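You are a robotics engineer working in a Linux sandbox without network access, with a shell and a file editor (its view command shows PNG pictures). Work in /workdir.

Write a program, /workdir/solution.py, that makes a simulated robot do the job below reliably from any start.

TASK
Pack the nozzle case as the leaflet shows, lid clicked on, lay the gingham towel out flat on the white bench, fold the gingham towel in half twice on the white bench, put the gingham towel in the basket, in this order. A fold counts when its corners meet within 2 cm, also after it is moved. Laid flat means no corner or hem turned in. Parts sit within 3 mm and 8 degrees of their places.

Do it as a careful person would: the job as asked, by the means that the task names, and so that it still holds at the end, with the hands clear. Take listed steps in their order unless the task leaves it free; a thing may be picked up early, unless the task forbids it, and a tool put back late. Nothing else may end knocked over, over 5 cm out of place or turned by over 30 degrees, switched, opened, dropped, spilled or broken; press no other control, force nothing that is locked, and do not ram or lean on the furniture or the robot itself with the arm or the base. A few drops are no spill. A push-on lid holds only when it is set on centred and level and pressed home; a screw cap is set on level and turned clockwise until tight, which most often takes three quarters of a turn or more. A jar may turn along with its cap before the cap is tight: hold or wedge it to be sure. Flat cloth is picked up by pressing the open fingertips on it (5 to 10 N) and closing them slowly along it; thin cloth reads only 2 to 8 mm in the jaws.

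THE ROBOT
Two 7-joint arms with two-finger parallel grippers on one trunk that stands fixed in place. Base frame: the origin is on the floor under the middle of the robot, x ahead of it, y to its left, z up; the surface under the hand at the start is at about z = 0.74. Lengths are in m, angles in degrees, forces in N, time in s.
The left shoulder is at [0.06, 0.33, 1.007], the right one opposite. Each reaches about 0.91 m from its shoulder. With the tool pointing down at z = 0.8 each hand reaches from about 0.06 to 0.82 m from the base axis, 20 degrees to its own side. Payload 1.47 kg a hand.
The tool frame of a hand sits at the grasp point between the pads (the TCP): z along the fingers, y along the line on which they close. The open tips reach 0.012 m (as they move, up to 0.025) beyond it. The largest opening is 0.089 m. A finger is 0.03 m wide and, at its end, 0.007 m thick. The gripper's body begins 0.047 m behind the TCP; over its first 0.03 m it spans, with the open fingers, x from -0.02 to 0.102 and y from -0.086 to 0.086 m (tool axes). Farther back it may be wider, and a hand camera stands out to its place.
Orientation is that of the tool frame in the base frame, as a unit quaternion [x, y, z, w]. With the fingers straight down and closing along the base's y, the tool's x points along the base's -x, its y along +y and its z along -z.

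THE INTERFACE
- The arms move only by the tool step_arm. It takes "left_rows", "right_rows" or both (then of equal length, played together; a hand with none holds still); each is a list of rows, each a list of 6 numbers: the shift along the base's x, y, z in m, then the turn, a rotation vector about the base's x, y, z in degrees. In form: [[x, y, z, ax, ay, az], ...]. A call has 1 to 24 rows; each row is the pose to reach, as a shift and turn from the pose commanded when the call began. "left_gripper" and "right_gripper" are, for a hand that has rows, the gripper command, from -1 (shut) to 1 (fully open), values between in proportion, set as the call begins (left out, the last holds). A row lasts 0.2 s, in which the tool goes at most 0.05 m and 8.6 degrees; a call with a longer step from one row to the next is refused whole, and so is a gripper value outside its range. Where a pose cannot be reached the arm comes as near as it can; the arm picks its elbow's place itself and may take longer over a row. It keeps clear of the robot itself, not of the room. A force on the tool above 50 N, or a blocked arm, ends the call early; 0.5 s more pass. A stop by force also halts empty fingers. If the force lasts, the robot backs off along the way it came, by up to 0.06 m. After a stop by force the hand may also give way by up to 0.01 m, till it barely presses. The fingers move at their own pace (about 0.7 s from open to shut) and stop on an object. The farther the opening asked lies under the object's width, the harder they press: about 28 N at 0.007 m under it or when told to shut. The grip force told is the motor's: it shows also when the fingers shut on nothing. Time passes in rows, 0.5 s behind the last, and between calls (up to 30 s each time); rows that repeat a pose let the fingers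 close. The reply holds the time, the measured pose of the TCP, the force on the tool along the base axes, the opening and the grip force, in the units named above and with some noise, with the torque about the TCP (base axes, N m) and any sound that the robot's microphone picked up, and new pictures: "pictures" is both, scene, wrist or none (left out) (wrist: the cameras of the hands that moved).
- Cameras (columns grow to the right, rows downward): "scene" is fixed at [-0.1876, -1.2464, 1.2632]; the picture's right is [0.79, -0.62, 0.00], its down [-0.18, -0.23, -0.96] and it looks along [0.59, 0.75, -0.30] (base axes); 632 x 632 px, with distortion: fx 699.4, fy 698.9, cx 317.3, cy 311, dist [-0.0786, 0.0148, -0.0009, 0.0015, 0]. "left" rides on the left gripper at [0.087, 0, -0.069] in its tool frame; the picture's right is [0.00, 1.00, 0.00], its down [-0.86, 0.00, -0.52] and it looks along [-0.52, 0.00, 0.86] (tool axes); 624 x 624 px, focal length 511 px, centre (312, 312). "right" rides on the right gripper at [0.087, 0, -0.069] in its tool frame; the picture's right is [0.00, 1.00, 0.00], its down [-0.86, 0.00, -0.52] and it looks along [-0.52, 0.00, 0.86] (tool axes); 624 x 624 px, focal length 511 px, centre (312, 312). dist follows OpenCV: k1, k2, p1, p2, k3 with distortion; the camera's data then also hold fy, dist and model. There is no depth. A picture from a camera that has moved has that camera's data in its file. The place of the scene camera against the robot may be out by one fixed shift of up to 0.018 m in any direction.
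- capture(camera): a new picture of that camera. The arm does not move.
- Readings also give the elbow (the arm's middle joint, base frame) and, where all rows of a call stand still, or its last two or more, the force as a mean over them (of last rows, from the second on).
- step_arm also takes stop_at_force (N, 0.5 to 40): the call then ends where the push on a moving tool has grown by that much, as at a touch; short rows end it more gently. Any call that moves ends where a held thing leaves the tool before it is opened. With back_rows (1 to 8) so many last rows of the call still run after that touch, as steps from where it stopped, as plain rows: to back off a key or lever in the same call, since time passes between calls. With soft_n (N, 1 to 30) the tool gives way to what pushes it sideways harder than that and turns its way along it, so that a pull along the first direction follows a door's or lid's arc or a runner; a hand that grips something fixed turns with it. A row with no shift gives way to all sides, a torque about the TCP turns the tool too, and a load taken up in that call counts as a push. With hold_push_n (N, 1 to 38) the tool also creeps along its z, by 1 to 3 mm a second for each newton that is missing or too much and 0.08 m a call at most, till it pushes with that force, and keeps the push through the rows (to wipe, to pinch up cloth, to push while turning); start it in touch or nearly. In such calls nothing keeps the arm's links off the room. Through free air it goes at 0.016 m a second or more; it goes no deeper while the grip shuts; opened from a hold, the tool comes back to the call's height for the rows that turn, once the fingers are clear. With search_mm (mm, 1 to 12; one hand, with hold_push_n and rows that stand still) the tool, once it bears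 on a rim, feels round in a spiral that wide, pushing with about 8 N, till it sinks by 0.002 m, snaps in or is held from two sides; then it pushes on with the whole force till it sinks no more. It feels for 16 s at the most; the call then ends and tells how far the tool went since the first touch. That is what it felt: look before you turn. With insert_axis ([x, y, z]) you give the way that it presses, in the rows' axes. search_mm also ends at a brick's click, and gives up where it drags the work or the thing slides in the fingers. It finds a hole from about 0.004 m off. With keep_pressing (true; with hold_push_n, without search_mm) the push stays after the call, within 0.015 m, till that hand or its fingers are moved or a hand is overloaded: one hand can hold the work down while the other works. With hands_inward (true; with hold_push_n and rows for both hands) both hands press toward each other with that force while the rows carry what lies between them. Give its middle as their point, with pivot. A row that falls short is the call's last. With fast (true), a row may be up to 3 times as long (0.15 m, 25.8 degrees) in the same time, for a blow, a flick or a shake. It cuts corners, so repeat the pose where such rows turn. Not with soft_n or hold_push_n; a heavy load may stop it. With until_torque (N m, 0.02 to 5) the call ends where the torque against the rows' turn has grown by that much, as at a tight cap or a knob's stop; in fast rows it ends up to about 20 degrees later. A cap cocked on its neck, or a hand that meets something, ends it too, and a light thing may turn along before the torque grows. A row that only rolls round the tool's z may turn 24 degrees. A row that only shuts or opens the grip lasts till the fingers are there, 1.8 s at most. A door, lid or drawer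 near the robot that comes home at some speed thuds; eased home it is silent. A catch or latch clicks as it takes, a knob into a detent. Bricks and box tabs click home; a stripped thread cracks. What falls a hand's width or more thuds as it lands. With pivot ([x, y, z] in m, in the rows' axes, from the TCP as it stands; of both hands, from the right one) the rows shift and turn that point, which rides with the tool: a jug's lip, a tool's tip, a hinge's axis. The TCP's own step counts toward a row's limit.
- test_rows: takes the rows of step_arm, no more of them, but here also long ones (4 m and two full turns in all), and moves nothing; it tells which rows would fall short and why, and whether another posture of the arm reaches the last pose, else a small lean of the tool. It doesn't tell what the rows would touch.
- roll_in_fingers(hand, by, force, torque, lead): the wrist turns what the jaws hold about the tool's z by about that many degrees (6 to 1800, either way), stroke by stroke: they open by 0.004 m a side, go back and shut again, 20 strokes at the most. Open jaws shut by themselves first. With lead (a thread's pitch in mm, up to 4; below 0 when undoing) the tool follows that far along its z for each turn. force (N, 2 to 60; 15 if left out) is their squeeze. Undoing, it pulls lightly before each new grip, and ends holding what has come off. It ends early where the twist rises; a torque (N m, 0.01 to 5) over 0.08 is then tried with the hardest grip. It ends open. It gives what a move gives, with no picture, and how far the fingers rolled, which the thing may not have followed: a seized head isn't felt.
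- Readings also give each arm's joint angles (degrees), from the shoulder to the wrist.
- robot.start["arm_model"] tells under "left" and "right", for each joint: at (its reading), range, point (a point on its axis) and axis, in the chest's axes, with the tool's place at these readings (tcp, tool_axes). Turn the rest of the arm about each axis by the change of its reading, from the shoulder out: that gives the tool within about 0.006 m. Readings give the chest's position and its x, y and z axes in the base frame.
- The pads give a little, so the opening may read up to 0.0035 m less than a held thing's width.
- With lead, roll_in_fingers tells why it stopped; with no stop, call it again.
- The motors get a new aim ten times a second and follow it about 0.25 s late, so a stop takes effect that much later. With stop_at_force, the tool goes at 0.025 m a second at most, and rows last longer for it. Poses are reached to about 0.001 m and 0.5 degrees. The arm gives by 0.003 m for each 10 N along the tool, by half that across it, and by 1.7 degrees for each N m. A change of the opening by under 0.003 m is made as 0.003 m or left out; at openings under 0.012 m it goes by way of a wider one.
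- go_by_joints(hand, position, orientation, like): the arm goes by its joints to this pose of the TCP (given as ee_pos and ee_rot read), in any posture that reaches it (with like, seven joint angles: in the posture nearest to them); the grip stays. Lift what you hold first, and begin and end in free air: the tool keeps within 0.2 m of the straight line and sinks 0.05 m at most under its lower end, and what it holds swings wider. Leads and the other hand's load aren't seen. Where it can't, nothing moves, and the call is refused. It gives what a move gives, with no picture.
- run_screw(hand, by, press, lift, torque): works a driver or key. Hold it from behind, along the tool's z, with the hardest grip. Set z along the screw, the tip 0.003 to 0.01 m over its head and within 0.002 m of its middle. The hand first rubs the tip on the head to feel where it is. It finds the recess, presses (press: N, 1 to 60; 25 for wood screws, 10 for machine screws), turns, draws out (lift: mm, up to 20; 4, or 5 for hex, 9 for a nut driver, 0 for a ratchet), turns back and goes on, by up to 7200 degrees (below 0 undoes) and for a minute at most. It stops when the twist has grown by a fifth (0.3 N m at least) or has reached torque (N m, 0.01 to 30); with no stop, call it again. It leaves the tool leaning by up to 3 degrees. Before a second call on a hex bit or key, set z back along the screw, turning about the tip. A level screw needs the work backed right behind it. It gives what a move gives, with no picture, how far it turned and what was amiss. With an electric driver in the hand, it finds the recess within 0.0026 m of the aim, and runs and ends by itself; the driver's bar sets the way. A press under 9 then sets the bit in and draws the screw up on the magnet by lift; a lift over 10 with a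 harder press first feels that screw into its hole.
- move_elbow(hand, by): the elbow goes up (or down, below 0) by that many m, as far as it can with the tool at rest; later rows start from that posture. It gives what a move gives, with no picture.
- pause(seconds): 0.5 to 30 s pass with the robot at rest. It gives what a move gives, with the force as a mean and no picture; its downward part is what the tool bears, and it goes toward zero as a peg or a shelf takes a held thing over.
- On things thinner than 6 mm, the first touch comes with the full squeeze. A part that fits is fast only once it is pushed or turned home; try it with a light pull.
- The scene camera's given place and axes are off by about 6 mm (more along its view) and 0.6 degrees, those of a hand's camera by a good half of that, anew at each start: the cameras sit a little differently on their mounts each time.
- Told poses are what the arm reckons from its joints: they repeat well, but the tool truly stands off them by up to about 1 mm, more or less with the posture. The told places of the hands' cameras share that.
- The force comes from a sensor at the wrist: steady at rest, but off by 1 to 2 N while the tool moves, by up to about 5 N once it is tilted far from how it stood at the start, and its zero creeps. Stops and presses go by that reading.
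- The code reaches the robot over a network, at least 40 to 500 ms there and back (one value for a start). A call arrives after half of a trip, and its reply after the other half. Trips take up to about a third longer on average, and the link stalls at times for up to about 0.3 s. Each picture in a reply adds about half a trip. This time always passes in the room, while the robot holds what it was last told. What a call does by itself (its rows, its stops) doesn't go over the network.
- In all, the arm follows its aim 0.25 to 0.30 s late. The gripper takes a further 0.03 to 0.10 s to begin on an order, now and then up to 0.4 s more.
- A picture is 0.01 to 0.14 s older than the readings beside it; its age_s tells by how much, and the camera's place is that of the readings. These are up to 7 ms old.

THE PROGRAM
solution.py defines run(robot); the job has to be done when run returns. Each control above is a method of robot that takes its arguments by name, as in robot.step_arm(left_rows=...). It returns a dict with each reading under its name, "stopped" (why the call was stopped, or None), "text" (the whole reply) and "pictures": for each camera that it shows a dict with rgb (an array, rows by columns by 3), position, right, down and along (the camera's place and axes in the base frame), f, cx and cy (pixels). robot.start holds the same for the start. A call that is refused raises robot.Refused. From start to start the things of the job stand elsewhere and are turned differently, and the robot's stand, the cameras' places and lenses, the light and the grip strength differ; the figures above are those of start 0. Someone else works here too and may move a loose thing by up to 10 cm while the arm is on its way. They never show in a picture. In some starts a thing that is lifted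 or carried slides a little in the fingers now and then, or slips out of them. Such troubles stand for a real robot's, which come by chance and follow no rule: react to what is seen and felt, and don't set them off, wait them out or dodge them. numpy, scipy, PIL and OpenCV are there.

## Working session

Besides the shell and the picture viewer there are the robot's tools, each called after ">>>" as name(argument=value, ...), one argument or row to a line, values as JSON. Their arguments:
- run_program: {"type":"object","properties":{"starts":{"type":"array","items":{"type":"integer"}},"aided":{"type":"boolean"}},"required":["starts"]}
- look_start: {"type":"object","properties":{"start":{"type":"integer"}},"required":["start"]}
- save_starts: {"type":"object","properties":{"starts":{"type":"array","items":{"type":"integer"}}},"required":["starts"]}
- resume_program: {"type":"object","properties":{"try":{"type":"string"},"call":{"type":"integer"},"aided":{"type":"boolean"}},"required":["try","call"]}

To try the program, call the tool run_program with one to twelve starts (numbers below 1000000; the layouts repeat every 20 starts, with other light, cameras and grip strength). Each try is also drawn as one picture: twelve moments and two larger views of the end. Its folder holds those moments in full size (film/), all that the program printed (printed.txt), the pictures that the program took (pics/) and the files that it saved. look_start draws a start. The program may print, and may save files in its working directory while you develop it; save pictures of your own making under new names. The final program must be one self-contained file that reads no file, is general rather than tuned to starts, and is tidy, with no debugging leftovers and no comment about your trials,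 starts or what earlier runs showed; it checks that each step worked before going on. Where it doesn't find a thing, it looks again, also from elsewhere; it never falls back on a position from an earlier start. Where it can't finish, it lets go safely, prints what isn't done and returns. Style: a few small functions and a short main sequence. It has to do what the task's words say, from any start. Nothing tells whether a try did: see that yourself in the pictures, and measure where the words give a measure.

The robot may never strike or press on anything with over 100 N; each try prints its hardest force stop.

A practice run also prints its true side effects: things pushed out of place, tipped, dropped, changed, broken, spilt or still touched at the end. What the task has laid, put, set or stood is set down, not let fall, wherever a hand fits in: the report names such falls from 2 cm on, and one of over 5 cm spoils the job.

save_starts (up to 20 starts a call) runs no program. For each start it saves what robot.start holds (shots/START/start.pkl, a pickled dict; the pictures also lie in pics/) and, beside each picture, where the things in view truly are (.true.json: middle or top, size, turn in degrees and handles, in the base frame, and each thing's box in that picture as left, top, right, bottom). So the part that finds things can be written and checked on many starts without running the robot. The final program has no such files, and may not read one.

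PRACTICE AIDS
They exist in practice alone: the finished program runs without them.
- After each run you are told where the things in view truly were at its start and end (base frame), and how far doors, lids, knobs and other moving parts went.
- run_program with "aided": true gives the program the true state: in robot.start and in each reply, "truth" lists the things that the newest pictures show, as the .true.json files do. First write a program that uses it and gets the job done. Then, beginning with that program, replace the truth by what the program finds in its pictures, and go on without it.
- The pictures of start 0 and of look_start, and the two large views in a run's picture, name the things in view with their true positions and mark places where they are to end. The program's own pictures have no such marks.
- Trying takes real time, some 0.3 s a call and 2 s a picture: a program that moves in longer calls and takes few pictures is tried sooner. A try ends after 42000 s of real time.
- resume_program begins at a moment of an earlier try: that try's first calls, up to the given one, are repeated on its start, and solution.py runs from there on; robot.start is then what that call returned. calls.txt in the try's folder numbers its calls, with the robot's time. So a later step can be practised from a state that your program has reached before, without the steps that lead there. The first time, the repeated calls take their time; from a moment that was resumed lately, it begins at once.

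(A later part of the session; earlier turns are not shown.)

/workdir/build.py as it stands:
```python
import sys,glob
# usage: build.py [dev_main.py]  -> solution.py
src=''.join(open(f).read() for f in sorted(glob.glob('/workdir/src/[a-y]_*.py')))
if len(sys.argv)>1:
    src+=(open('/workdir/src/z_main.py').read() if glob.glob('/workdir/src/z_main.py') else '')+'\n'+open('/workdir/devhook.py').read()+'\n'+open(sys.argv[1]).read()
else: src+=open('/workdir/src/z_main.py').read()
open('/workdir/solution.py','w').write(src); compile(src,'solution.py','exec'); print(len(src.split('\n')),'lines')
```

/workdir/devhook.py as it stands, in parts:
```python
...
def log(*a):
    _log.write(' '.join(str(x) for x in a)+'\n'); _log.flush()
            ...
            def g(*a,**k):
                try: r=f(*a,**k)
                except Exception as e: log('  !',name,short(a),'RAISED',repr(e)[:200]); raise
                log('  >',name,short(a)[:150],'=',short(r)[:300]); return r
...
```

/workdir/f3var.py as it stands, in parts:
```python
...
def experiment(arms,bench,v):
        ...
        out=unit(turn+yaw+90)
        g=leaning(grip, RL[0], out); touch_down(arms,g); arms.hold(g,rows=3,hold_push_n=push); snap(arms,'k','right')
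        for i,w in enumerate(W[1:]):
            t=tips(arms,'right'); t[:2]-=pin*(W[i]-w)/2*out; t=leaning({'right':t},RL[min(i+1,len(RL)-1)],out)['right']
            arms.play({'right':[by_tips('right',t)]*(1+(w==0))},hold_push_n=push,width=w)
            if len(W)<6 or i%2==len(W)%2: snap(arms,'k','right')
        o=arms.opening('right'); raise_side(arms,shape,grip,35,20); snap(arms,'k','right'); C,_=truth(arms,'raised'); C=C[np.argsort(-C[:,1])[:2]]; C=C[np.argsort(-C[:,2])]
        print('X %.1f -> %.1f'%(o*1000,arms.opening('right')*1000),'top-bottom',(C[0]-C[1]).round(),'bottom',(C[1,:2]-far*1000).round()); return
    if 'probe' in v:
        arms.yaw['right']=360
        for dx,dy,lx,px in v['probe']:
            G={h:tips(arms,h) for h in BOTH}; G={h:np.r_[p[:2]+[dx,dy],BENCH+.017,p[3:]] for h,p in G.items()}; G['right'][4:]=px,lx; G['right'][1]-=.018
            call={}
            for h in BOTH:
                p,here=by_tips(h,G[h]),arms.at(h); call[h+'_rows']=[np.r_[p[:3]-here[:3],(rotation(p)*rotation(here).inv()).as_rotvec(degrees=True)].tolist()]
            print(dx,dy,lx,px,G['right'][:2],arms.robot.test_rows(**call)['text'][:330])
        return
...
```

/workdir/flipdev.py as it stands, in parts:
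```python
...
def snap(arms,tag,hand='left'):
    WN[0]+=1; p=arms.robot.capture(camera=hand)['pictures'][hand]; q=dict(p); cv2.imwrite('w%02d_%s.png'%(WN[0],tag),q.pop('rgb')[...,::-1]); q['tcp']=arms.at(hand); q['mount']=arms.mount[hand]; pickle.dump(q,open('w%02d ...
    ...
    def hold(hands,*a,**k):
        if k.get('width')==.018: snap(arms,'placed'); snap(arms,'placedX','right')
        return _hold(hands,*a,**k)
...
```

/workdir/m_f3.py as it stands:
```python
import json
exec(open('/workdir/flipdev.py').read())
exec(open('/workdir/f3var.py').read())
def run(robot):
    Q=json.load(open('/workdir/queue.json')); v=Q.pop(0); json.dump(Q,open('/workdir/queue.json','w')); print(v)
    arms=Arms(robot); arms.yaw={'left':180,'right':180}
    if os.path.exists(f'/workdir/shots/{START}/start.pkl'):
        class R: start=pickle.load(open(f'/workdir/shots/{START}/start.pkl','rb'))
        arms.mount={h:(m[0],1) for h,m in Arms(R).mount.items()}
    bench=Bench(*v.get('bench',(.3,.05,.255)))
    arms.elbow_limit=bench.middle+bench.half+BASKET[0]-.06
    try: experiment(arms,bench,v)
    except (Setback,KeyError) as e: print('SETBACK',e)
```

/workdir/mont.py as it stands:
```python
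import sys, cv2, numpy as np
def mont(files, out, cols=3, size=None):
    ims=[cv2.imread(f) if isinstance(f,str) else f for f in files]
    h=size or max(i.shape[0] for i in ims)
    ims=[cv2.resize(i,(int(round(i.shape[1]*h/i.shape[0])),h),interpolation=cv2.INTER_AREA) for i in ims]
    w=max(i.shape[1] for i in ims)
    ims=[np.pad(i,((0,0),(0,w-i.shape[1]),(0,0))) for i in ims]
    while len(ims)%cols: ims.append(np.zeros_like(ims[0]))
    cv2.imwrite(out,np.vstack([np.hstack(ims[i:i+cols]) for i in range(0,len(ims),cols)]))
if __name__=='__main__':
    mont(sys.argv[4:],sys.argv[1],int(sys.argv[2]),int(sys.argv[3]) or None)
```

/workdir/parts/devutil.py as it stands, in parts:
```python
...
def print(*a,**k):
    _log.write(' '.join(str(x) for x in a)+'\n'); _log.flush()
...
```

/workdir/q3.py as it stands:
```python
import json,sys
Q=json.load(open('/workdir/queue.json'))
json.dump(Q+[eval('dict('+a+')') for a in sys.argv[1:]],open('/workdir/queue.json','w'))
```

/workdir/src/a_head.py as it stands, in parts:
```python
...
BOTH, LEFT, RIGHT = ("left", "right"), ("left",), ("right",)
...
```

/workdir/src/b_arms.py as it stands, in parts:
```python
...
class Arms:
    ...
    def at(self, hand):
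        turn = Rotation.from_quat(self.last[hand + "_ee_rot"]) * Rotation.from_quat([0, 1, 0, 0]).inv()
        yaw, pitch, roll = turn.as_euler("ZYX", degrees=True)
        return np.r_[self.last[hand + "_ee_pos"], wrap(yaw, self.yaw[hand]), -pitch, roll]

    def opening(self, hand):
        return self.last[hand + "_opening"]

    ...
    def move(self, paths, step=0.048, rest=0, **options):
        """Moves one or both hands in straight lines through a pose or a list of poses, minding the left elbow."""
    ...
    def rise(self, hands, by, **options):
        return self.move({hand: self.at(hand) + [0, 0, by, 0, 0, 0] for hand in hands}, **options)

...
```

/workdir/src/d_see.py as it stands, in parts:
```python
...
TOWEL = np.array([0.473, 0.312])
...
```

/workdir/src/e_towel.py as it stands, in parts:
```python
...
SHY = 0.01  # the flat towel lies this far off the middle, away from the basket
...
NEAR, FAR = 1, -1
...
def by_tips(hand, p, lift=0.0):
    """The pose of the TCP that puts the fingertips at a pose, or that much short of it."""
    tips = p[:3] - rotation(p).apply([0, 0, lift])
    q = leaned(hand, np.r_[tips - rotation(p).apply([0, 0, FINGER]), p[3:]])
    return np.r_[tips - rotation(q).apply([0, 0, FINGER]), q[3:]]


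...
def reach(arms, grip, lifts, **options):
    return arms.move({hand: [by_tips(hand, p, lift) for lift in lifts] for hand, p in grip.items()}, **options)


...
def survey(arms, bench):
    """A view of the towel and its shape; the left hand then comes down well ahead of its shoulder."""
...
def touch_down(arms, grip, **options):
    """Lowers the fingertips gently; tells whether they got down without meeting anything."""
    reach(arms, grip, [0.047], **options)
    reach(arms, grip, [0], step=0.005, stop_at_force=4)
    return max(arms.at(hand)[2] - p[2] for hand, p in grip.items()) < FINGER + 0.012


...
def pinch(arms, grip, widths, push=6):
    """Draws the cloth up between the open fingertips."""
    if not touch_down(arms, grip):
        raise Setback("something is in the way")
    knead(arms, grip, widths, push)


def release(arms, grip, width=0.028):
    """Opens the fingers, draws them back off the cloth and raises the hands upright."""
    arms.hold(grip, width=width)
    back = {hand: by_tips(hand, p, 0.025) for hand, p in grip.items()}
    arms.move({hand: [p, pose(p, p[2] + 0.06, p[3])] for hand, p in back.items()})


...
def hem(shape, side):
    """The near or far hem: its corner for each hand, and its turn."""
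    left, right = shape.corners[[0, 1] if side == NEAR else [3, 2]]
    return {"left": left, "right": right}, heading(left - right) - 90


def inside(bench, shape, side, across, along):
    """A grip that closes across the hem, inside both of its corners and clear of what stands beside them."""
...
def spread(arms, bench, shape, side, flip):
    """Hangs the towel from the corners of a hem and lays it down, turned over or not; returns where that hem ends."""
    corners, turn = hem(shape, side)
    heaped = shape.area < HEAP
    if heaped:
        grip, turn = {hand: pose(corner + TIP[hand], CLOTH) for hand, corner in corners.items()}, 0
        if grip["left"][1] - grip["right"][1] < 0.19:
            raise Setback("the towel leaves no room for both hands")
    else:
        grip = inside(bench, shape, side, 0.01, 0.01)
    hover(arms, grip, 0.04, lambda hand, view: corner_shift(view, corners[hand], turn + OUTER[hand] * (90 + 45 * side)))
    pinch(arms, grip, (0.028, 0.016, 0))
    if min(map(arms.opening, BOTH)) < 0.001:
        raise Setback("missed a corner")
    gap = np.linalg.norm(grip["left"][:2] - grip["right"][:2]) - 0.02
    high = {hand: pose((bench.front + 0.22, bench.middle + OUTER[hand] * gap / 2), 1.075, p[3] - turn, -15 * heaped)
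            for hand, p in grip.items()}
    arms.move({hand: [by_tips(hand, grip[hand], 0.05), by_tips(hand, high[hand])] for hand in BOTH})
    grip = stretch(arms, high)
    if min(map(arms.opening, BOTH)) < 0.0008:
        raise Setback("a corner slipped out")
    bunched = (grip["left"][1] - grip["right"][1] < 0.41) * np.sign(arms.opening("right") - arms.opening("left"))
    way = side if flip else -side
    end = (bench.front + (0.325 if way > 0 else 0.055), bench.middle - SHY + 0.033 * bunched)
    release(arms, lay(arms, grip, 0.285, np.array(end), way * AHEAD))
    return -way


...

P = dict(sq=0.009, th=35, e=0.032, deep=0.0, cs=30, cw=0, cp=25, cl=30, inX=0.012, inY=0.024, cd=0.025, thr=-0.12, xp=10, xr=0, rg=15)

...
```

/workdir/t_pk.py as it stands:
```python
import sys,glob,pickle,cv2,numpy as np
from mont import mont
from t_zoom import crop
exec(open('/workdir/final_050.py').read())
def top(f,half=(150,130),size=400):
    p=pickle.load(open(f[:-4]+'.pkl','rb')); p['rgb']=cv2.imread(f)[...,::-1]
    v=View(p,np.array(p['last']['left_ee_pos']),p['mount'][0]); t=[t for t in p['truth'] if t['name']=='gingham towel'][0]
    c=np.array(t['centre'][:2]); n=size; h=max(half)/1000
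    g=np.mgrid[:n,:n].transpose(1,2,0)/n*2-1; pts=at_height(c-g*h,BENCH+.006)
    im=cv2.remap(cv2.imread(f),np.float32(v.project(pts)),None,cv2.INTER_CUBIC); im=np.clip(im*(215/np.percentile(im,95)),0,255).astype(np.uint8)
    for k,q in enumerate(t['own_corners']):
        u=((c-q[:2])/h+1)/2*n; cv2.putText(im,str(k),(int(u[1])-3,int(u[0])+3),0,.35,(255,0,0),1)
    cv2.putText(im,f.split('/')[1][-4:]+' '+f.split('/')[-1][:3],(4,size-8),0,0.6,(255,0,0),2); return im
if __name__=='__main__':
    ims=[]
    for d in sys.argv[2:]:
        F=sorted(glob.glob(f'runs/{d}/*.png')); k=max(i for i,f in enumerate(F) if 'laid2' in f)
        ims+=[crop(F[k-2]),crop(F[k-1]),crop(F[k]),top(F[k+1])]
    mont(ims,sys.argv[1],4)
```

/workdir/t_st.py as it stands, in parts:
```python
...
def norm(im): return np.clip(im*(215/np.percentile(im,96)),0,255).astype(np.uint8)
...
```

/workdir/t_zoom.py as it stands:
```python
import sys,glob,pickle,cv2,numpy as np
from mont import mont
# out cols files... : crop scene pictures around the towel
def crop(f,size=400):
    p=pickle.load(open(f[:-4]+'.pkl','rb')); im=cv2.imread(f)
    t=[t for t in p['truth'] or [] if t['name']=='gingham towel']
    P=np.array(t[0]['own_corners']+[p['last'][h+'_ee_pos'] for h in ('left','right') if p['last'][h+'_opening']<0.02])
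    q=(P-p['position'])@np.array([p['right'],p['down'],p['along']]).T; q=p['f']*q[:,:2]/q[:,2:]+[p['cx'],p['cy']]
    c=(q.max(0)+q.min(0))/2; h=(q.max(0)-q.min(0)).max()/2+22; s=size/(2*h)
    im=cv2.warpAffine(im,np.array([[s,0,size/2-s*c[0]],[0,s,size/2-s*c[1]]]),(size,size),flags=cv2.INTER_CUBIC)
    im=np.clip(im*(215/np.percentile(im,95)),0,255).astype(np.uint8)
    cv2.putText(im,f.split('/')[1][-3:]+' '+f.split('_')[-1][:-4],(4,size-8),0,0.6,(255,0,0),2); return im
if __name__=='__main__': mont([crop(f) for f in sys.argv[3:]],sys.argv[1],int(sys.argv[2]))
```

View /workdir/v/a.png

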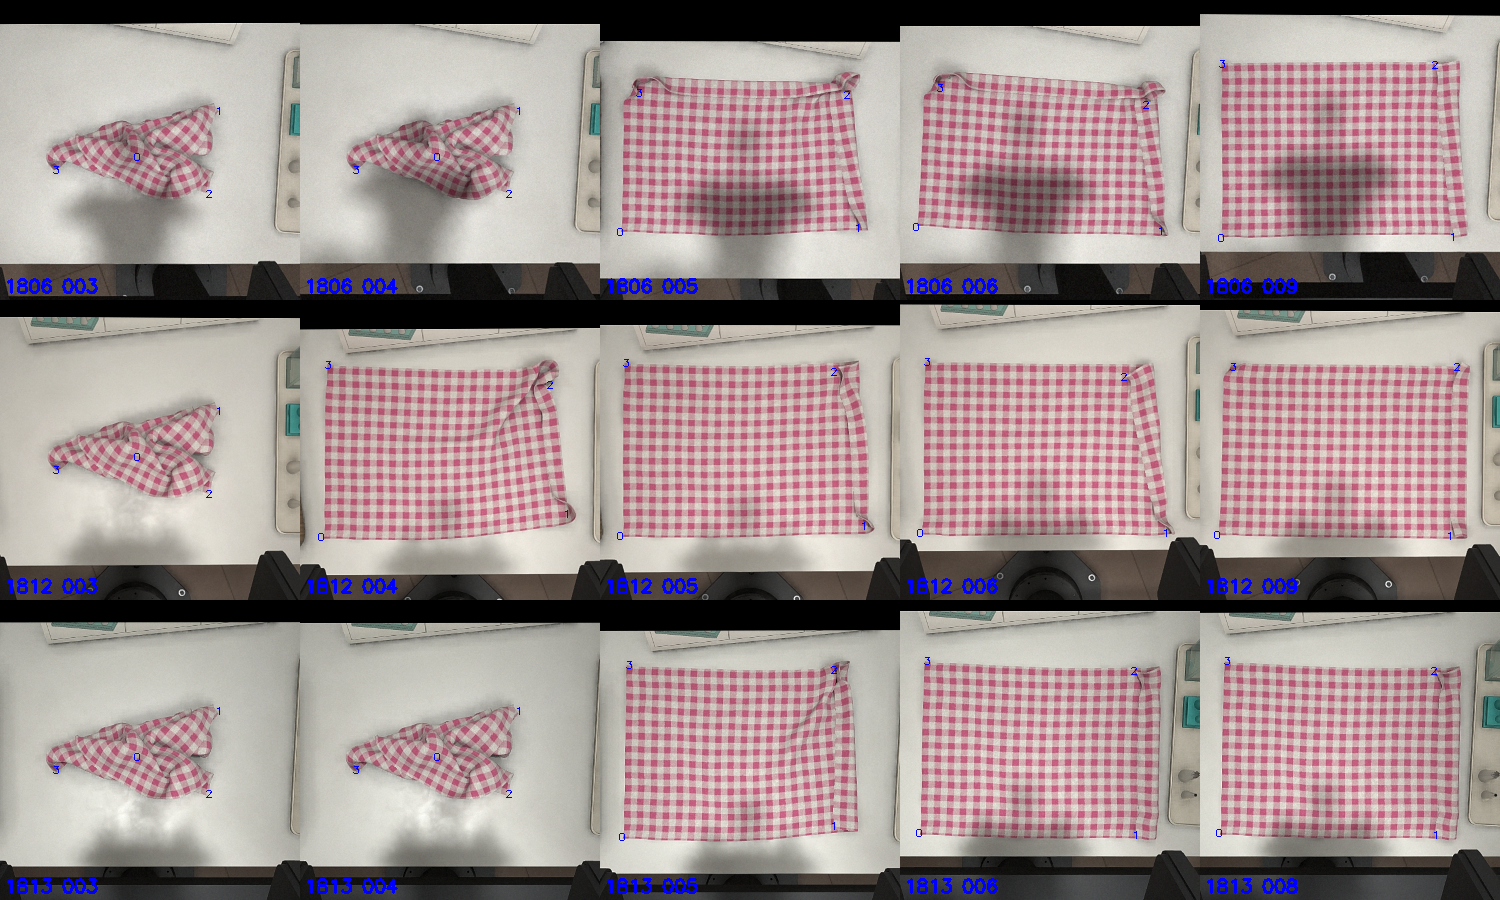

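```bash
cd /workdir && cat > t_call2.py <<'E'
import sys,glob,re
# t_call2.py RUN_start [n]: call number at each STATE line
d=glob.glob(f'runs/{sys.argv[1]}*')[0]; C=[l.split() for l in open(d+'/calls.txt')]; t=0; out=[]
for l in open(d+'/log.txt'):
    w=l.split()
    if w and re.fullmatch(r'\d+\.\d',w[0]): t=float(w[0])
    if l.startswith(('STATE','TELL')): out.append(w[1]+'@'+min(C,key=lambda c:abs(float(c[1])-t))[0])
    if 'free_bench' in l: b=l.split('=')[1].strip(' ()\n').split()
print(*out[:int(sys.argv[2]) if len(sys.argv)>2 else 99],'bench=(%s)'%','.join(x[:-1] for x in b))
E
for s in 1806 1812 1813; do python3 t_call2.py 112_start$s 7; done; grep -n -A14 "STATE wiped \[427, 311" runs/112_start1813/log.txt | cut -c1-210 | head -18
```

```text
start@20 spreadf1@42 wiped@51 spreadn1@73 wiped@86 wiped@94 spreadn-1@116 bench=(0.248,0.171,0.269)
start@17 spreadf1@40 wiped@52 spreadn1@77 wiped@94 wiped@106 spreadn-1@131 bench=(0.347,0.007,0.256)
start@19 spreadf1@44 wiped@56 spreadn1missmiss@71 spreadn1missmiss@86 spreadn1@116 wiped@134 bench=(0.194,-0.014,0.261)
75:STATE wiped [427, 311, 425, 313] [1, 6, 3, 2] 0.901
76-    111.9 l[0.3695, 0.1442, 0.9138]y148 F[-0.1, -0.8, 0.2] o39.9 e[0.04, 0.37, 1.3] r[0.3411, -0.3931, 0.8952]y212 F[0.1, -0.1, 0.0] o39.9 e[-0.05, -0.32, 1.28] w0.040  
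77-    113.8 l[0.3006, 0.1532, 0.8783]y115 F[0.1, 0.0, -0.1] o39.9 e[0.01, 0.41, 1.29] r[0.2821, -0.3126, 0.8696]y244 F[0.2, -0.2, 0.2] o39.9 e[-0.12, -0.34, 1.25] w0.040  
78-    115.3 l[0.2441, 0.1589, 0.8499]y89 F[0.0, -0.8, -0.1] o39.9 e[0.0, 0.45, 1.27] r[0.2359, -0.2475, 0.8496]y269 F[0.1, -0.5, 0.0] o39.9 e[-0.14, -0.41, 1.22] w0.040  
79-  > corner_shift ( [0.2343 0.1697] 133.7925) = [ 0.0026 -0.0026]
80-  > corner_shift ( [ 0.2253 -0.2573] -136.2075) = [ 0.003 -0.001]
81-    117.4 l[0.2463, 0.1568, 0.8167]y89 F[0.5, -0.2, 0.1] o39.9 e[0.02, 0.42, 1.29] r[0.2385, -0.2484, 0.8168]y269 F[0.0, -0.2, 0.1] o39.9 e[-0.12, -0.38, 1.24]   
82-    118.7 l[0.2463, 0.1571, 0.8021]y89 F[0.1, -0.5, 0.1] o39.9 e[0.03, 0.4, 1.29] r[0.2385, -0.2486, 0.8092]y269 F[0.1, -0.3, 0.2] o39.9 e[-0.12, -0.34, 1.24]  {'stop_at_force': 4} 
83-  ! touch_down ( {l:[ 0.2466  0.1569  0.745  88.7925  0.      0.    ] r:[  0.2385  -0.2485   0.745  268.7925   0.       0.    ]}) RAISED Setback('a pose was out of reach')
84-MISS pinch a pose was out of reach
85-MISS spread a pose was out of reach
86-STEP put_down 118.7
87-    119.6 l[0.2463, 0.157, 0.8023]y89 F[0.1, -0.5, 0.2] o39.9 e[0.03, 0.4, 1.29] r[0.2385, -0.2485, 0.8093]y269 F[0.0, -0.2, 0.0] o39.9 e[-0.12, -0.34, 1.24] w0.040  
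88-    120.7 l[0.2463, 0.157, 0.8708]y89 F[-0.3, -0.2, 0.1] o39.9 e[0.0, 0.46, 1.27] r[0.2382, -0.2481, 0.8696]y269 F[0.0, -0.1, -0.1] o39.9 e[-0.17, -0.35, 1.2]   
89-    122.5 l[0.2534, 0.0957, 0.9869]y121 F[0.2, -0.1, -0.4] o88.8 e[-0.03, 0.47, 1.26] r[0.2966, -0.3304, 0.888]y237 F[0.0, -0.2, 0.1] o88.8 e[-0.11, -0.27, 1.25] w0.089  
```

```bash
cd /workdir && grep -h "stop_at_force': 4" runs/112_start1818/log.txt | sed -n 2,3p | cut -c1-190; for d in runs/097_start1713 runs/090_start1613 runs/087_start1513 runs/112_start1813; do grep -h "stop_at_force': 4" $d/log.txt | grep "y2[67][0-9]" | awk '{print $1,$(NF-14),$(NF-13),$(NF-12),$(NF-4),$(NF-3),$(NF-2)}' | head -0;  grep -h "stop_at_force': 4" $d/log.txt | grep -o "r\[0.2[^o]*o[0-9.]* e[^]]*]" | head -4; echo; done; grep -c "out of reach" runs/{087,090,097,112}_*/log.txt | grep -v ":0"
```

```text
    82.5 l[0.3489, 0.3295, 0.7695]y92 F[0.1, 0.5, -0.2] o0.0 e[0.07, 0.34, 1.3] r[0.3607, -0.0411, 0.7689]y272 F[0.2, 0.0, 0.3] o0.0 e[0.18, -0.29, 1.28]  {'stop_at_force': 4} 
    106.3 l[0.2955, 0.3635, 0.7693]y92 F[0.0, 0.1, -0.4] o39.7 e[0.01, 0.36, 1.3] r[0.307, -0.0828, 0.7693]y272 F[-0.1, 0.1, 0.3] o39.9 e[0.12, -0.3, 1.3]  {'stop_at_force': 4} 
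r[0.2901, -0.2081, 0.7693]y271 F[0.0, 0.1, 0.4] o0.0 e[0.03, -0.3, 1.3]
r[0.255, -0.2273, 0.7691]y270 F[0.1, -0.1, 0.5] o0.0 e[-0.0, -0.36, 1.3]
r[0.2898, 0.11, 0.7695]y360 F[-0.1, 0.0, 0.5] o39.6 e[0.16, -0.2, 1.25]
r[0.2512, -0.117, 0.769]y180 F[0.0, -0.1, 0.8] o40.1 e[-0.02, -0.25, 1.28]

r[0.2909, -0.2115, 0.7697]y270 F[-0.3, 0.0, -0.5] o0.0 e[0.06, -0.36, 1.3]
r[0.2829, -0.1543, 0.7694]y269 F[-0.5, 0.4, -0.1] o0.0 e[0.06, -0.32, 1.3]
r[0.292, 0.1105, 0.7687]y359 F[-0.3, 0.4, -0.4] o40.5 e[0.17, -0.2, 1.25]
r[0.2951, 0.1328, 0.7695]y400 F[-0.3, -0.1, 1.6] o40.0 e[0.21, -0.21, 1.23]

r[0.2884, -0.2078, 0.7693]y270 F[0.0, 0.2, 0.3] o0.0 e[0.03, -0.3, 1.3]
r[0.2915, 0.1138, 0.7686]y359 F[0.3, 0.0, 0.2] o40.1 e[0.17, -0.2, 1.25]
r[0.2321, -0.1108, 0.7694]y180 F[0.0, 0.3, 0.4] o40.5 e[0.05, -0.32, 1.3]

r[0.2385, -0.2486, 0.8092]y269 F[0.1, -0.3, 0.2] o39.9 e[-0.12, -0.34, 1.24]
r[0.2385, -0.2481, 0.8104]y269 F[0.0, -0.2, 0.0] o39.6 e[-0.12, -0.35, 1.24]
r[0.2385, -0.2485, 0.7696]y269 F[0.2, -0.2, 0.3] o39.9 e[0.0, -0.47, 1.26]
r[0.2804, -0.2206, 0.7704]y270 F[-0.1, -0.2, 0.3] o0.0 e[0.03, -0.34, 1.3]

runs/087_start1506/log.txt:2
runs/087_start1511/log.txt:2
runs/087_start1513/log.txt:4
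runs/087_start1517/log.txt:1
runs/097_start1713/log.txt:2
runs/112_start1813/log.txt:7
```

```bash
cd /workdir && python3 - <<'E'
import glob,re
R=[]
for d in sorted(glob.glob('runs/0[89][07]_*')+glob.glob('runs/112_*')+glob.glob('runs/071_*')):
    try: L=[l for l in open(d+'/log.txt') if l.startswith('STATE')]
    except: continue
    k=[i for i,l in enumerate(L) if l.split()[1].startswith('spreadn')]
    if not k: continue
    k=k[0]; f=lambda l:eval(l[l.index('['):l.index(']')+1])
    j=k+1
    while j+1<len(L) and L[j+1].split()[1].startswith(('wiped','tease')): j+=1
    R.append((f(L[k-1])[0],f(L[k-1])[2],f(L[k])[0],f(L[k])[2],f(L[min(j,len(L)-1)])[0],f(L[min(j,len(L)-1)])[2],d[-4:]))
for r in sorted(R)[:22]: print(r)
print(len(R))
E
```

```text
(427, 425, 428, 426, 427, 426, '1813')
(446, 415, 479, 474, 474, 469, '1518')
(451, 425, 478, 475, 475, 473, '1415')
(452, 409, 447, 402, 443, 430, '1806')
(454, 423, 454, 411, 443, 441, '1812')
(455, 412, 461, 470, 476, 467, '1603')
(456, 393, 473, 471, 475, 474, '1405')
(458, 392, 476, 472, 469, 474, '1809')
(459, 395, 470, 470, 475, 473, '1401')
(461, 400, 468, 471, 465, 473, '1814')
(462, 398, 480, 469, 478, 472, '1514')
(462, 399, 480, 470, 472, 473, '1517')
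(462, 407, 472, 471, 475, 475, '1712')
(462, 409, 470, 466, 472, 474, '1714')
(462, 428, 471, 471, 465, 471, '1805')
(463, 386, 482, 478, 478, 479, '1502')
(463, 410, 469, 469, 477, 474, '1604')
(463, 415, 463, 474, 472, 475, '1413')
(463, 417, 470, 474, 467, 475, '1702')
(463, 467, 466, 477, 477, 458, '1816')
(464, 418, 470, 472, 474, 475, '1713')
(464, 467, 472, 474, 465, 477, '1718')
60
```

```bash
cd /workdir && python3 - <<'E'
p='src/e_towel.py'; s=open(p).read()
s=s.replace('''        grip = inside(bench, shape, side, 0.01, 0.01)
''','''        # A side that is turned over stays so in a grip round the hem; a grip from above takes the flap alone.
        flap = shape.sides[1 - side] < TOWEL[0] - 0.024
        grip = inside(bench, shape, side, *(P["peel"] if flap else (0.01, 0.01)))
''')
s=s.replace("P = dict(","P = dict(peel=(0.028, 0.026), ")
s=s.replace('''    end = (bench.front + (0.325 if way > 0 else 0.055), bench.middle - SHY + 0.033 * bunched)
''','''    end = (max(bench.front + 0.325, 0.535) if way > 0 else bench.front + 0.055, bench.middle - SHY + 0.033 * bunched)
''')
open(p,'w').write(s)
s=open('f3var.py').read()
s=s.replace("    if 'probe' in v:","""    if 'peel' in v:
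        def st(tag):
            shape=survey(arms,bench)[1]; print(tag,(shape.sides*1000).round(),(shape.blunt*1000).round()); return shape
        _st=stretch
        def stretch2(arms,grip):
            snap(arms,'k','right'); o=arms.opening('right'); g=_st(arms,grip); print('gap',round(g['left'][1]-g['right'][1],3),o,arms.opening('right'),arms.opening('left')); snap(arms,'k','right'); return g
        globals()['stretch']=stretch2
        _p=pinch
        def pinch2(arms,*a): _p(arms,*a); snap(arms,'k','right')
        globals()['pinch']=pinch2
        shape=st('before')
        for i in range(v['peel']): spread(arms,bench,shape,NEAR,False); shape=st('after')
        return
    if 'probe' in v:""")
open('f3var.py','w').write(s)
E
python3 build.py m_f3.py; echo '[]' > queue.json; python3 q3.py "bench=(0.194,-0.014,0.261),peel=1" "bench=(0.347,0.007,0.256),peel=1"
```

```text
1304 lines
```

>>> resume_program(
  try="112_start1813",
  call=56,
  aided=true,
)

```text
start 1813: the program ran to its end; ended at 171 s after 37 calls; force stops 0; side effects: none; picture: runs/113_start1813/film.png
truly, at the start (base frame, m): nozzle case middle [0.453, -0.385, 0.76], turned -93.0 degrees; large piping nozzle middle [0.372, -0.316, 0.764], turned -93.0 degrees; large piping nozzle middle [0.305, -0.355, 0.764], turned -93.0 degrees; large piping nozzle middle [0.367, -0.402, 0.764], turned -93.0 degrees; large piping nozzle middle [0.3, -0.441, 0.764], turned -93.0 degrees; small piping nozzle middle [0.307, -0.312, 0.759], turned -93.0 degrees; small piping nozzle middle [0.37, -0.359, 0.759], turned -93.0 degrees; small piping nozzle middle [0.302, -0.398, 0.759], turned -93.0 degrees; small piping nozzle middle [0.365, -0.445, 0.759], turned -93.0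 degrees; nozzle case lid middle [0.538, -0.39, 0.769], turned -93.0 degrees; gingham towel middle [0.404, -0.027, 0.762], its own corners [[0.391, -0.003, 0.741], [0.473, -0.15, 0.745], [0.324, -0.132, 0.741], [0.367, 0.143, 0.761]], 21% lying open; white bench top [0.546, -0.005, 0.74], turned -90.0 degrees; draining tray middle [0.413, -0.383, 0.744], turned -93.0 degrees; nozzle leaflet middle [0.716, -0.041, 0.873], turned -84.0 degrees; basket middle [0.399, 0.371, 0.762], turned -89.0 degrees
truly, at the end (base frame, m): nozzle case middle [0.453, -0.385, 0.76], turned -93.0 degrees; large piping nozzle middle [0.342, -0.31, 0.764], turned -92.0 degrees; large piping nozzle middle [0.305, -0.355, 0.764], turned -93.0 degrees; large piping nozzle middle [0.367, -0.402, 0.764], turned -93.0 degrees; large piping nozzle middle [0.3, -0.441, 0.764], turned -93.0 degrees; small piping nozzle middle [0.307, -0.312, 0.759], turned -93.0 degrees; small piping nozzle middle [0.37, -0.359, 0.759], turned -93.0 degrees; small piping nozzle middle [0.302, -0.398, 0.759], turned -93.0 degrees; small piping nozzle middle [0.365, -0.445, 0.759], turned -93.0 degrees; nozzle case lid middle [0.538, -0.39, 0.769], turned -93.0 degrees; gingham towel middle [0.363, -0.017, 0.742], its own corners [[0.261, 0.222, 0.741], [0.225, -0.208, 0.756], [0.504, -0.259, 0.744], [0.514, 0.212, 0.756]], 88% lying open; white bench top [0.546, -0.005, 0.74], turned -90.0 degrees; draining tray middle [0.413, -0.383, 0.744], turned -93.0 degrees; basket middle [0.399, 0.371, 0.762], turned -89.0 degrees; nozzle leaflet middle [0.716, -0.041, 0.873], turned -84.0 degrees; purple t-shirt middle [0.703, 0.413, 0.776], its own corners (two of the hem, then the upper outer ends) [[0.71, 0.333, 0.745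], [0.701, 0.406, 0.745], [0.803, 0.461, 0.745], [0.628, 0.358, 0.745]], the middle of its top edge [0.728, 0.497, 0.749], 21% lying open
{'bench': [0.194, -0.014, 0.261], 'peel': 1}
before [428. 311. 425. 313.] [1. 5. 3. 2.]
gap 0.441 0.0033 0.002 0.0023
after [461. 273. 472. 282.] [ 2. 11.  6.  2.]
```

>>> resume_program(
  try="112_start1812",
  call=106,
  aided=true,
)

```text
start 1812: the program ran to its end; ended at 273 s after 34 calls; force stops 0; side effects: none; picture: runs/114_start1812/film.png
truly, at the start (base frame, m): nozzle case middle [0.605, -0.347, 0.76], turned -91.0 degrees; large piping nozzle middle [0.521, -0.281, 0.764], turned -91.0 degrees; large piping nozzle middle [0.455, -0.323, 0.764], turned -91.0 degrees; large piping nozzle middle [0.52, -0.367, 0.764], turned -91.0 degrees; large piping nozzle middle [0.454, -0.409, 0.764], turned -91.0 degrees; small piping nozzle middle [0.456, -0.28, 0.759], turned -91.0 degrees; small piping nozzle middle [0.52, -0.324, 0.759], turned -91.0 degrees; small piping nozzle middle [0.455, -0.366, 0.759], turned -91.0 degrees; small piping nozzle middle [0.519, -0.41, 0.759], turned -91.0 degrees; nozzle case lid middle [0.69, -0.348, 0.769], turned -91.0 degrees; gingham towel middle [0.554, -0.027, 0.762], its own corners [[0.541, -0.003, 0.741], [0.623, -0.15, 0.745], [0.474, -0.132, 0.741], [0.517, 0.143, 0.761]], 21% lying open; white bench top [0.696, -0.005, 0.74], turned -90.0 degrees; basket top [0.534, 0.402, 0.745], turned -83.0 degrees; draining tray middle [0.565, -0.346, 0.744], turned -91.0 degrees; nozzle leaflet middle [0.863, -0.004, 0.873], turned -85.0 degrees
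truly, at the end (base frame, m): nozzle case middle [0.605, -0.347, 0.76], turned -91.0 degrees; large piping nozzle middle [0.521, -0.281, 0.764], turned -91.0 degrees; large piping nozzle middle [0.455, -0.323, 0.764], turned -91.0 degrees; large piping nozzle middle [0.52, -0.367, 0.764], turned -91.0 degrees; large piping nozzle middle [0.454, -0.409, 0.764], turned -91.0 degrees; small piping nozzle middle [0.456, -0.28, 0.759], turned -91.0 degrees; small piping nozzle middle [0.52, -0.324, 0.759], turned -91.0 degrees; small piping nozzle middle [0.455, -0.366, 0.759], turned -91.0 degrees; small piping nozzle middle [0.519, -0.41, 0.759], turned -91.0 degrees; nozzle case lid middle [0.69, -0.348, 0.769], turned -91.0 degrees; gingham towel middle [0.521, 0.018, 0.742], its own corners [[0.385, 0.241, 0.741], [0.383, -0.148, 0.759], [0.669, -0.142, 0.743], [0.671, 0.249, 0.754]], 82% lying open; white bench top [0.696, -0.005, 0.74], turned -90.0 degrees; draining tray middle [0.565, -0.346, 0.744], turned -91.0 degrees; basket middle [0.534, 0.402, 0.762], turned -83.0 degrees; nozzle leaflet middle [0.863, -0.004, 0.873], turned -85.0 degrees
{'bench': [0.347, 0.007, 0.256], 'peel': 1}
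before [443. 315. 442. 317.] [3. 2. 4. 2.]
gap 0.389 0.0028 0.0028 0.0024
after [441. 286. 434. 281.] [ 7. 13.  3.  1.]
```

```bash
cd /workdir && python3 - <<'E'
import cv2,glob,numpy as np
from t_st import norm
from t_pk import top
rows=[]
for d in ('113','114'):
    ims=[cv2.resize(norm(cv2.imread(f)[200:560,132:492]),(280,280),interpolation=cv2.INTER_AREA) for f in sorted(glob.glob(f'runs/{d}_*/w*_k.png'))]
    F=sorted(glob.glob(f'runs/{d}_*/[0-9]*_left_overview.png')); ims=[top(F[0],(260,260),280)]+ims+[top(F[-1],(260,260),280)]
    rows.append(np.hstack(ims))
cv2.imwrite('v/a.png',np.vstack(rows))
E
grep -h "nozzle" runs/112_start1813/log.txt | head -3; sed -n 1,400p runs/113_start1813/log.txt | cut -c1-200 | sed -n 3,16p
```

```text
     TRUE nozzle case [0.453, -0.385, 0.76] -93.0 tilt 0 [0.744, 0.777]
     TRUE large piping nozzle [0.372, -0.316, 0.764] -93.0 tilt 0 [0.744, 0.784]
     TRUE large piping nozzle [0.305, -0.355, 0.764] -93.0 tilt 0 [0.744, 0.784]
LOOK 001_left_overview t= 115.2 real=177 mountq 0.30
     TRUE nozzle case [0.453, -0.385, 0.76] -93.0 tilt 0 [0.744, 0.777]
     TRUE large piping nozzle [0.342, -0.31, 0.764] -92.0 tilt 0 [0.744, 0.784]
     TRUE large piping nozzle [0.305, -0.355, 0.764] -93.0 tilt 0 [0.744, 0.784]
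     TRUE large piping nozzle [0.367, -0.402, 0.764] -93.0 tilt 0 [0.744, 0.784]
     TRUE large piping nozzle [0.3, -0.441, 0.764] -93.0 tilt 0 [0.744, 0.784]
     TRUE small piping nozzle [0.307, -0.312, 0.759] -93.0 tilt 0 [0.744, 0.775]
     TRUE small piping nozzle [0.37, -0.359, 0.759] -93.0 tilt 0 [0.744, 0.775]
     TRUE small piping nozzle [0.302, -0.398, 0.759] -93.0 tilt 0 [0.744, 0.775]
     TRUE small piping nozzle [0.365, -0.445, 0.759] -93.0 tilt 0 [0.744, 0.775]
     TRUE nozzle case lid [0.538, -0.39, 0.769] -93.0 tilt 0 [0.744, 0.795]
     TRUE towel [[0.236, 0.169, 0.741], [0.232, -0.221, 0.743], [0.527, -0.218, 0.755], [0.545, 0.156, 0.755]] top 0.766 open 0.9
    117.2 l[0.3746, 0.0801, 1.0426]y180 F[0.0, 0.0, 0.2] o88.8 e[0.02, 0.38, 1.3]   
    118.5 l[0.4404, 0.1353, 0.9494]y180 F[0.3, -0.4, 0.0] o88.8 e[0.08, 0.33, 1.3]   
```

View /workdir/v/a.png

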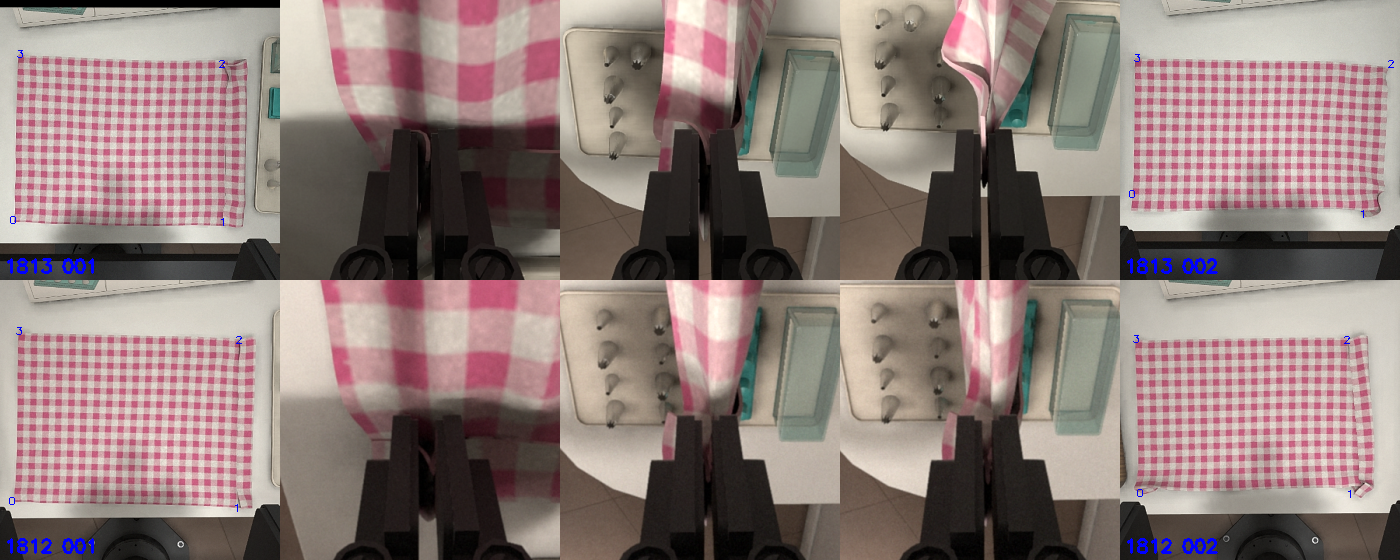

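```bash
cd /workdir
python3 - <<'E'
s=open('f3var.py').read()
s=s.replace("    if 'probe' in v:","""    if 'flap' in v:
        def st(tag):
            shape=survey(arms,bench)[1]; print(tag,(shape.sides*1000).round(),(shape.blunt*1000).round()); return shape
        shape=st('before')
        for op,*a in v['flap']:
            miss=TOWEL[0]-shape.sides[0]
            if op=='stroke':
                across,push,step=a; g=inside(bench,shape,NEAR,across,miss+.025); e=inside(bench,shape,NEAR,across,.012-miss)
                touch_down(arms,g,width=0); arms.hold(BOTH,rows=3,hold_push_n=push); snap(arms,'k','right')
                for k in range(3):
                    arms.move({h:arms.at(h)+np.r_[(e[h]-g[h])[:2]/3,0,0,0,0] for h in BOTH},step=step,hold_push_n=push); snap(arms,'k','right'); print(arms.last['right_contact_force'])
                arms.rise(BOTH,.08)
            if op=='pinch':
                across,along,pitch,W=a; g={'right':inside(bench,shape,NEAR,across,along)['right']}; g['right'][4]=pitch
                reach(arms,g,[.08],width=W[0]); pinch(arms,g,W[1:],4); print(arms.opening('right')); snap(arms,'k','right')
                p=g['right']; arms.move({'right':[by_tips('right',p+[0,-y*miss,z*miss,0,0,0]) for y,z in ((.2,.55),(.8,.9),(1.4,.7))]},step=.01); snap(arms,'k','right')
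                p=p+[0,-1.8*miss,.005,0,0,0]; reach(arms,{'right':p},[0],step=.01); snap(arms,'k','right'); release(arms,{'right':p}); snap(arms,'k','right')
            shape=st(op)
        return
    if 'probe' in v:""")
open('f3var.py','w').write(s)
E
python3 build.py m_f3.py; echo '[]' > queue.json; python3 q3.py "bench=(0.347,0.007,0.256),flap=[('stroke',.02,3,.006)]" "bench=(0.347,0.007,0.256),flap=[('pinch',.04,.031,-15,(.046,.032,.018,0))]"
cat > t_k2.py <<'E'
import cv2,glob,numpy as np,sys
from t_st import norm
from t_pk import top
rows=[]
for d in sys.argv[1:]:
    ims=[cv2.resize(norm(cv2.imread(f)[220:560,142:482]),(240,240),interpolation=cv2.INTER_AREA) for f in sorted(glob.glob(f'runs/{d}_*/w*_k.png'))[:4]]
    F=sorted(glob.glob(f'runs/{d}_*/[0-9]*_left_overview.png')); ims+=[top(F[0],(260,260),240)*0]*(4-len(ims))+[top(F[-1],(260,260),240)]
    rows.append(np.hstack(ims))
cv2.imwrite('v/a.png',np.vstack(rows))
E
```

```text
1304 lines
```

>>> resume_program(
  try="112_start1812",
  call=106,
  aided=true,
)

```text
start 1812: the program ran to its end; ended at 252 s after 25 calls; force stops 0; side effects: none; picture: runs/115_start1812/film.png
truly, at the start (base frame, m): nozzle case middle [0.605, -0.347, 0.76], turned -91.0 degrees; large piping nozzle middle [0.521, -0.281, 0.764], turned -91.0 degrees; large piping nozzle middle [0.455, -0.323, 0.764], turned -91.0 degrees; large piping nozzle middle [0.52, -0.367, 0.764], turned -91.0 degrees; large piping nozzle middle [0.454, -0.409, 0.764], turned -91.0 degrees; small piping nozzle middle [0.456, -0.28, 0.759], turned -91.0 degrees; small piping nozzle middle [0.52, -0.324, 0.759], turned -91.0 degrees; small piping nozzle middle [0.455, -0.366, 0.759], turned -91.0 degrees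; small piping nozzle middle [0.519, -0.41, 0.759], turned -91.0 degrees; nozzle case lid middle [0.69, -0.348, 0.769], turned -91.0 degrees; gingham towel middle [0.554, -0.027, 0.762], its own corners [[0.541, -0.003, 0.741], [0.623, -0.15, 0.745], [0.474, -0.132, 0.741], [0.517, 0.143, 0.761]], 21% lying open; white bench top [0.696, -0.005, 0.74], turned -90.0 degrees; basket top [0.534, 0.402, 0.745], turned -83.0 degrees; draining tray middle [0.565, -0.346, 0.744], turned -91.0 degrees; nozzle leaflet middle [0.863, -0.004, 0.873], turned -85.0 degrees
truly, at the end (base frame, m): nozzle case middle [0.605, -0.347, 0.76], turned -91.0 degrees; large piping nozzle middle [0.521, -0.281, 0.764], turned -91.0 degrees; large piping nozzle middle [0.455, -0.323, 0.764], turned -91.0 degrees; large piping nozzle middle [0.52, -0.367, 0.764], turned -91.0 degrees; large piping nozzle middle [0.454, -0.409, 0.764], turned -91.0 degrees; small piping nozzle middle [0.456, -0.28, 0.759], turned -91.0 degrees; small piping nozzle middle [0.52, -0.324, 0.759], turned -91.0 degrees; small piping nozzle middle [0.455, -0.366, 0.759], turned -91.0 degrees; small piping nozzle middle [0.519, -0.41, 0.759], turned -91.0 degrees; nozzle case lid middle [0.69, -0.348, 0.769], turned -91.0 degrees; gingham towel middle [0.515, -0.034, 0.742], its own corners [[0.365, 0.206, 0.741], [0.35, -0.261, 0.754], [0.664, -0.266, 0.763], [0.677, 0.194, 0.754]], 99% lying open; white bench top [0.696, -0.005, 0.74], turned -90.0 degrees; draining tray middle [0.565, -0.346, 0.744], turned -91.0 degrees; basket middle [0.534, 0.402, 0.762], turned -83.0 degrees; nozzle leaflet middle [0.863, -0.004, 0.873], turned -85.0 degrees
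{'bench': [0.347, 0.007, 0.256], 'flap': [['stroke', 0.02, 3, 0.006]]}
before [442. 315. 442. 317.] [4. 2. 3. 2.]
[0.7, 2.4, 2.7]
[0.7, 2.3, 2.4]
[0.9, 1.0, 3.2]
stroke [475. 299. 474. 315.] [ 5. 15.  3.  3.]
```

>>> resume_program(
  try="112_start1812",
  call=106,
  aided=true,
)

```text
start 1812: the program ran to its end; ended at 254 s after 28 calls; force stops 0; side effects: none; picture: runs/116_start1812/film.png
truly, at the start (base frame, m): nozzle case middle [0.605, -0.347, 0.76], turned -91.0 degrees; large piping nozzle middle [0.521, -0.281, 0.764], turned -91.0 degrees; large piping nozzle middle [0.455, -0.323, 0.764], turned -91.0 degrees; large piping nozzle middle [0.52, -0.367, 0.764], turned -91.0 degrees; large piping nozzle middle [0.454, -0.409, 0.764], turned -91.0 degrees; small piping nozzle middle [0.456, -0.28, 0.759], turned -91.0 degrees; small piping nozzle middle [0.52, -0.324, 0.759], turned -91.0 degrees; small piping nozzle middle [0.455, -0.366, 0.759], turned -91.0 degrees; small piping nozzle middle [0.519, -0.41, 0.759], turned -91.0 degrees; nozzle case lid middle [0.69, -0.348, 0.769], turned -91.0 degrees; gingham towel middle [0.554, -0.027, 0.762], its own corners [[0.541, -0.003, 0.741], [0.623, -0.15, 0.745], [0.474, -0.132, 0.741], [0.517, 0.143, 0.761]], 21% lying open; white bench top [0.696, -0.005, 0.74], turned -90.0 degrees; basket top [0.534, 0.402, 0.745], turned -83.0 degrees; draining tray middle [0.565, -0.346, 0.744], turned -91.0 degrees; nozzle leaflet middle [0.863, -0.004, 0.873], turned -85.0 degrees
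truly, at the end (base frame, m): nozzle case middle [0.605, -0.347, 0.76], turned -91.0 degrees; large piping nozzle middle [0.521, -0.281, 0.764], turned -91.0 degrees; large piping nozzle middle [0.455, -0.323, 0.764], turned -91.0 degrees; large piping nozzle middle [0.52, -0.367, 0.764], turned -91.0 degrees; large piping nozzle middle [0.454, -0.409, 0.764], turned -91.0 degrees; small piping nozzle middle [0.456, -0.28, 0.759], turned -91.0 degrees; small piping nozzle middle [0.52, -0.324, 0.759], turned -91.0 degrees; small piping nozzle middle [0.455, -0.366, 0.759], turned -91.0 degrees; small piping nozzle middle [0.519, -0.41, 0.759], turned -91.0 degrees; nozzle case lid middle [0.69, -0.348, 0.769], turned -91.0 degrees; gingham towel middle [0.501, -0.054, 0.743], its own corners [[0.34, 0.176, 0.738], [0.36, -0.258, 0.77], [0.653, -0.223, 0.744], [0.655, 0.176, 0.754]], 90% lying open; white bench top [0.696, -0.005, 0.74], turned -90.0 degrees; draining tray middle [0.565, -0.346, 0.744], turned -91.0 degrees; basket middle [0.534, 0.402, 0.762], turned -83.0 degrees; nozzle leaflet middle [0.863, -0.004, 0.873], turned -85.0 degrees
{'bench': [0.347, 0.007, 0.256], 'flap': [['pinch', 0.04, 0.031, -15, [0.046, 0.032, 0.018, 0]]]}
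before [442. 315. 442. 317.] [4. 2. 3. 2.]
0.0028
pinch [448. 293. 431. 317.] [ 3. 14.  6.  3.]
```

```bash
cd /workdir && python3 t_k2.py 115 116
```

```text
(no output)
```

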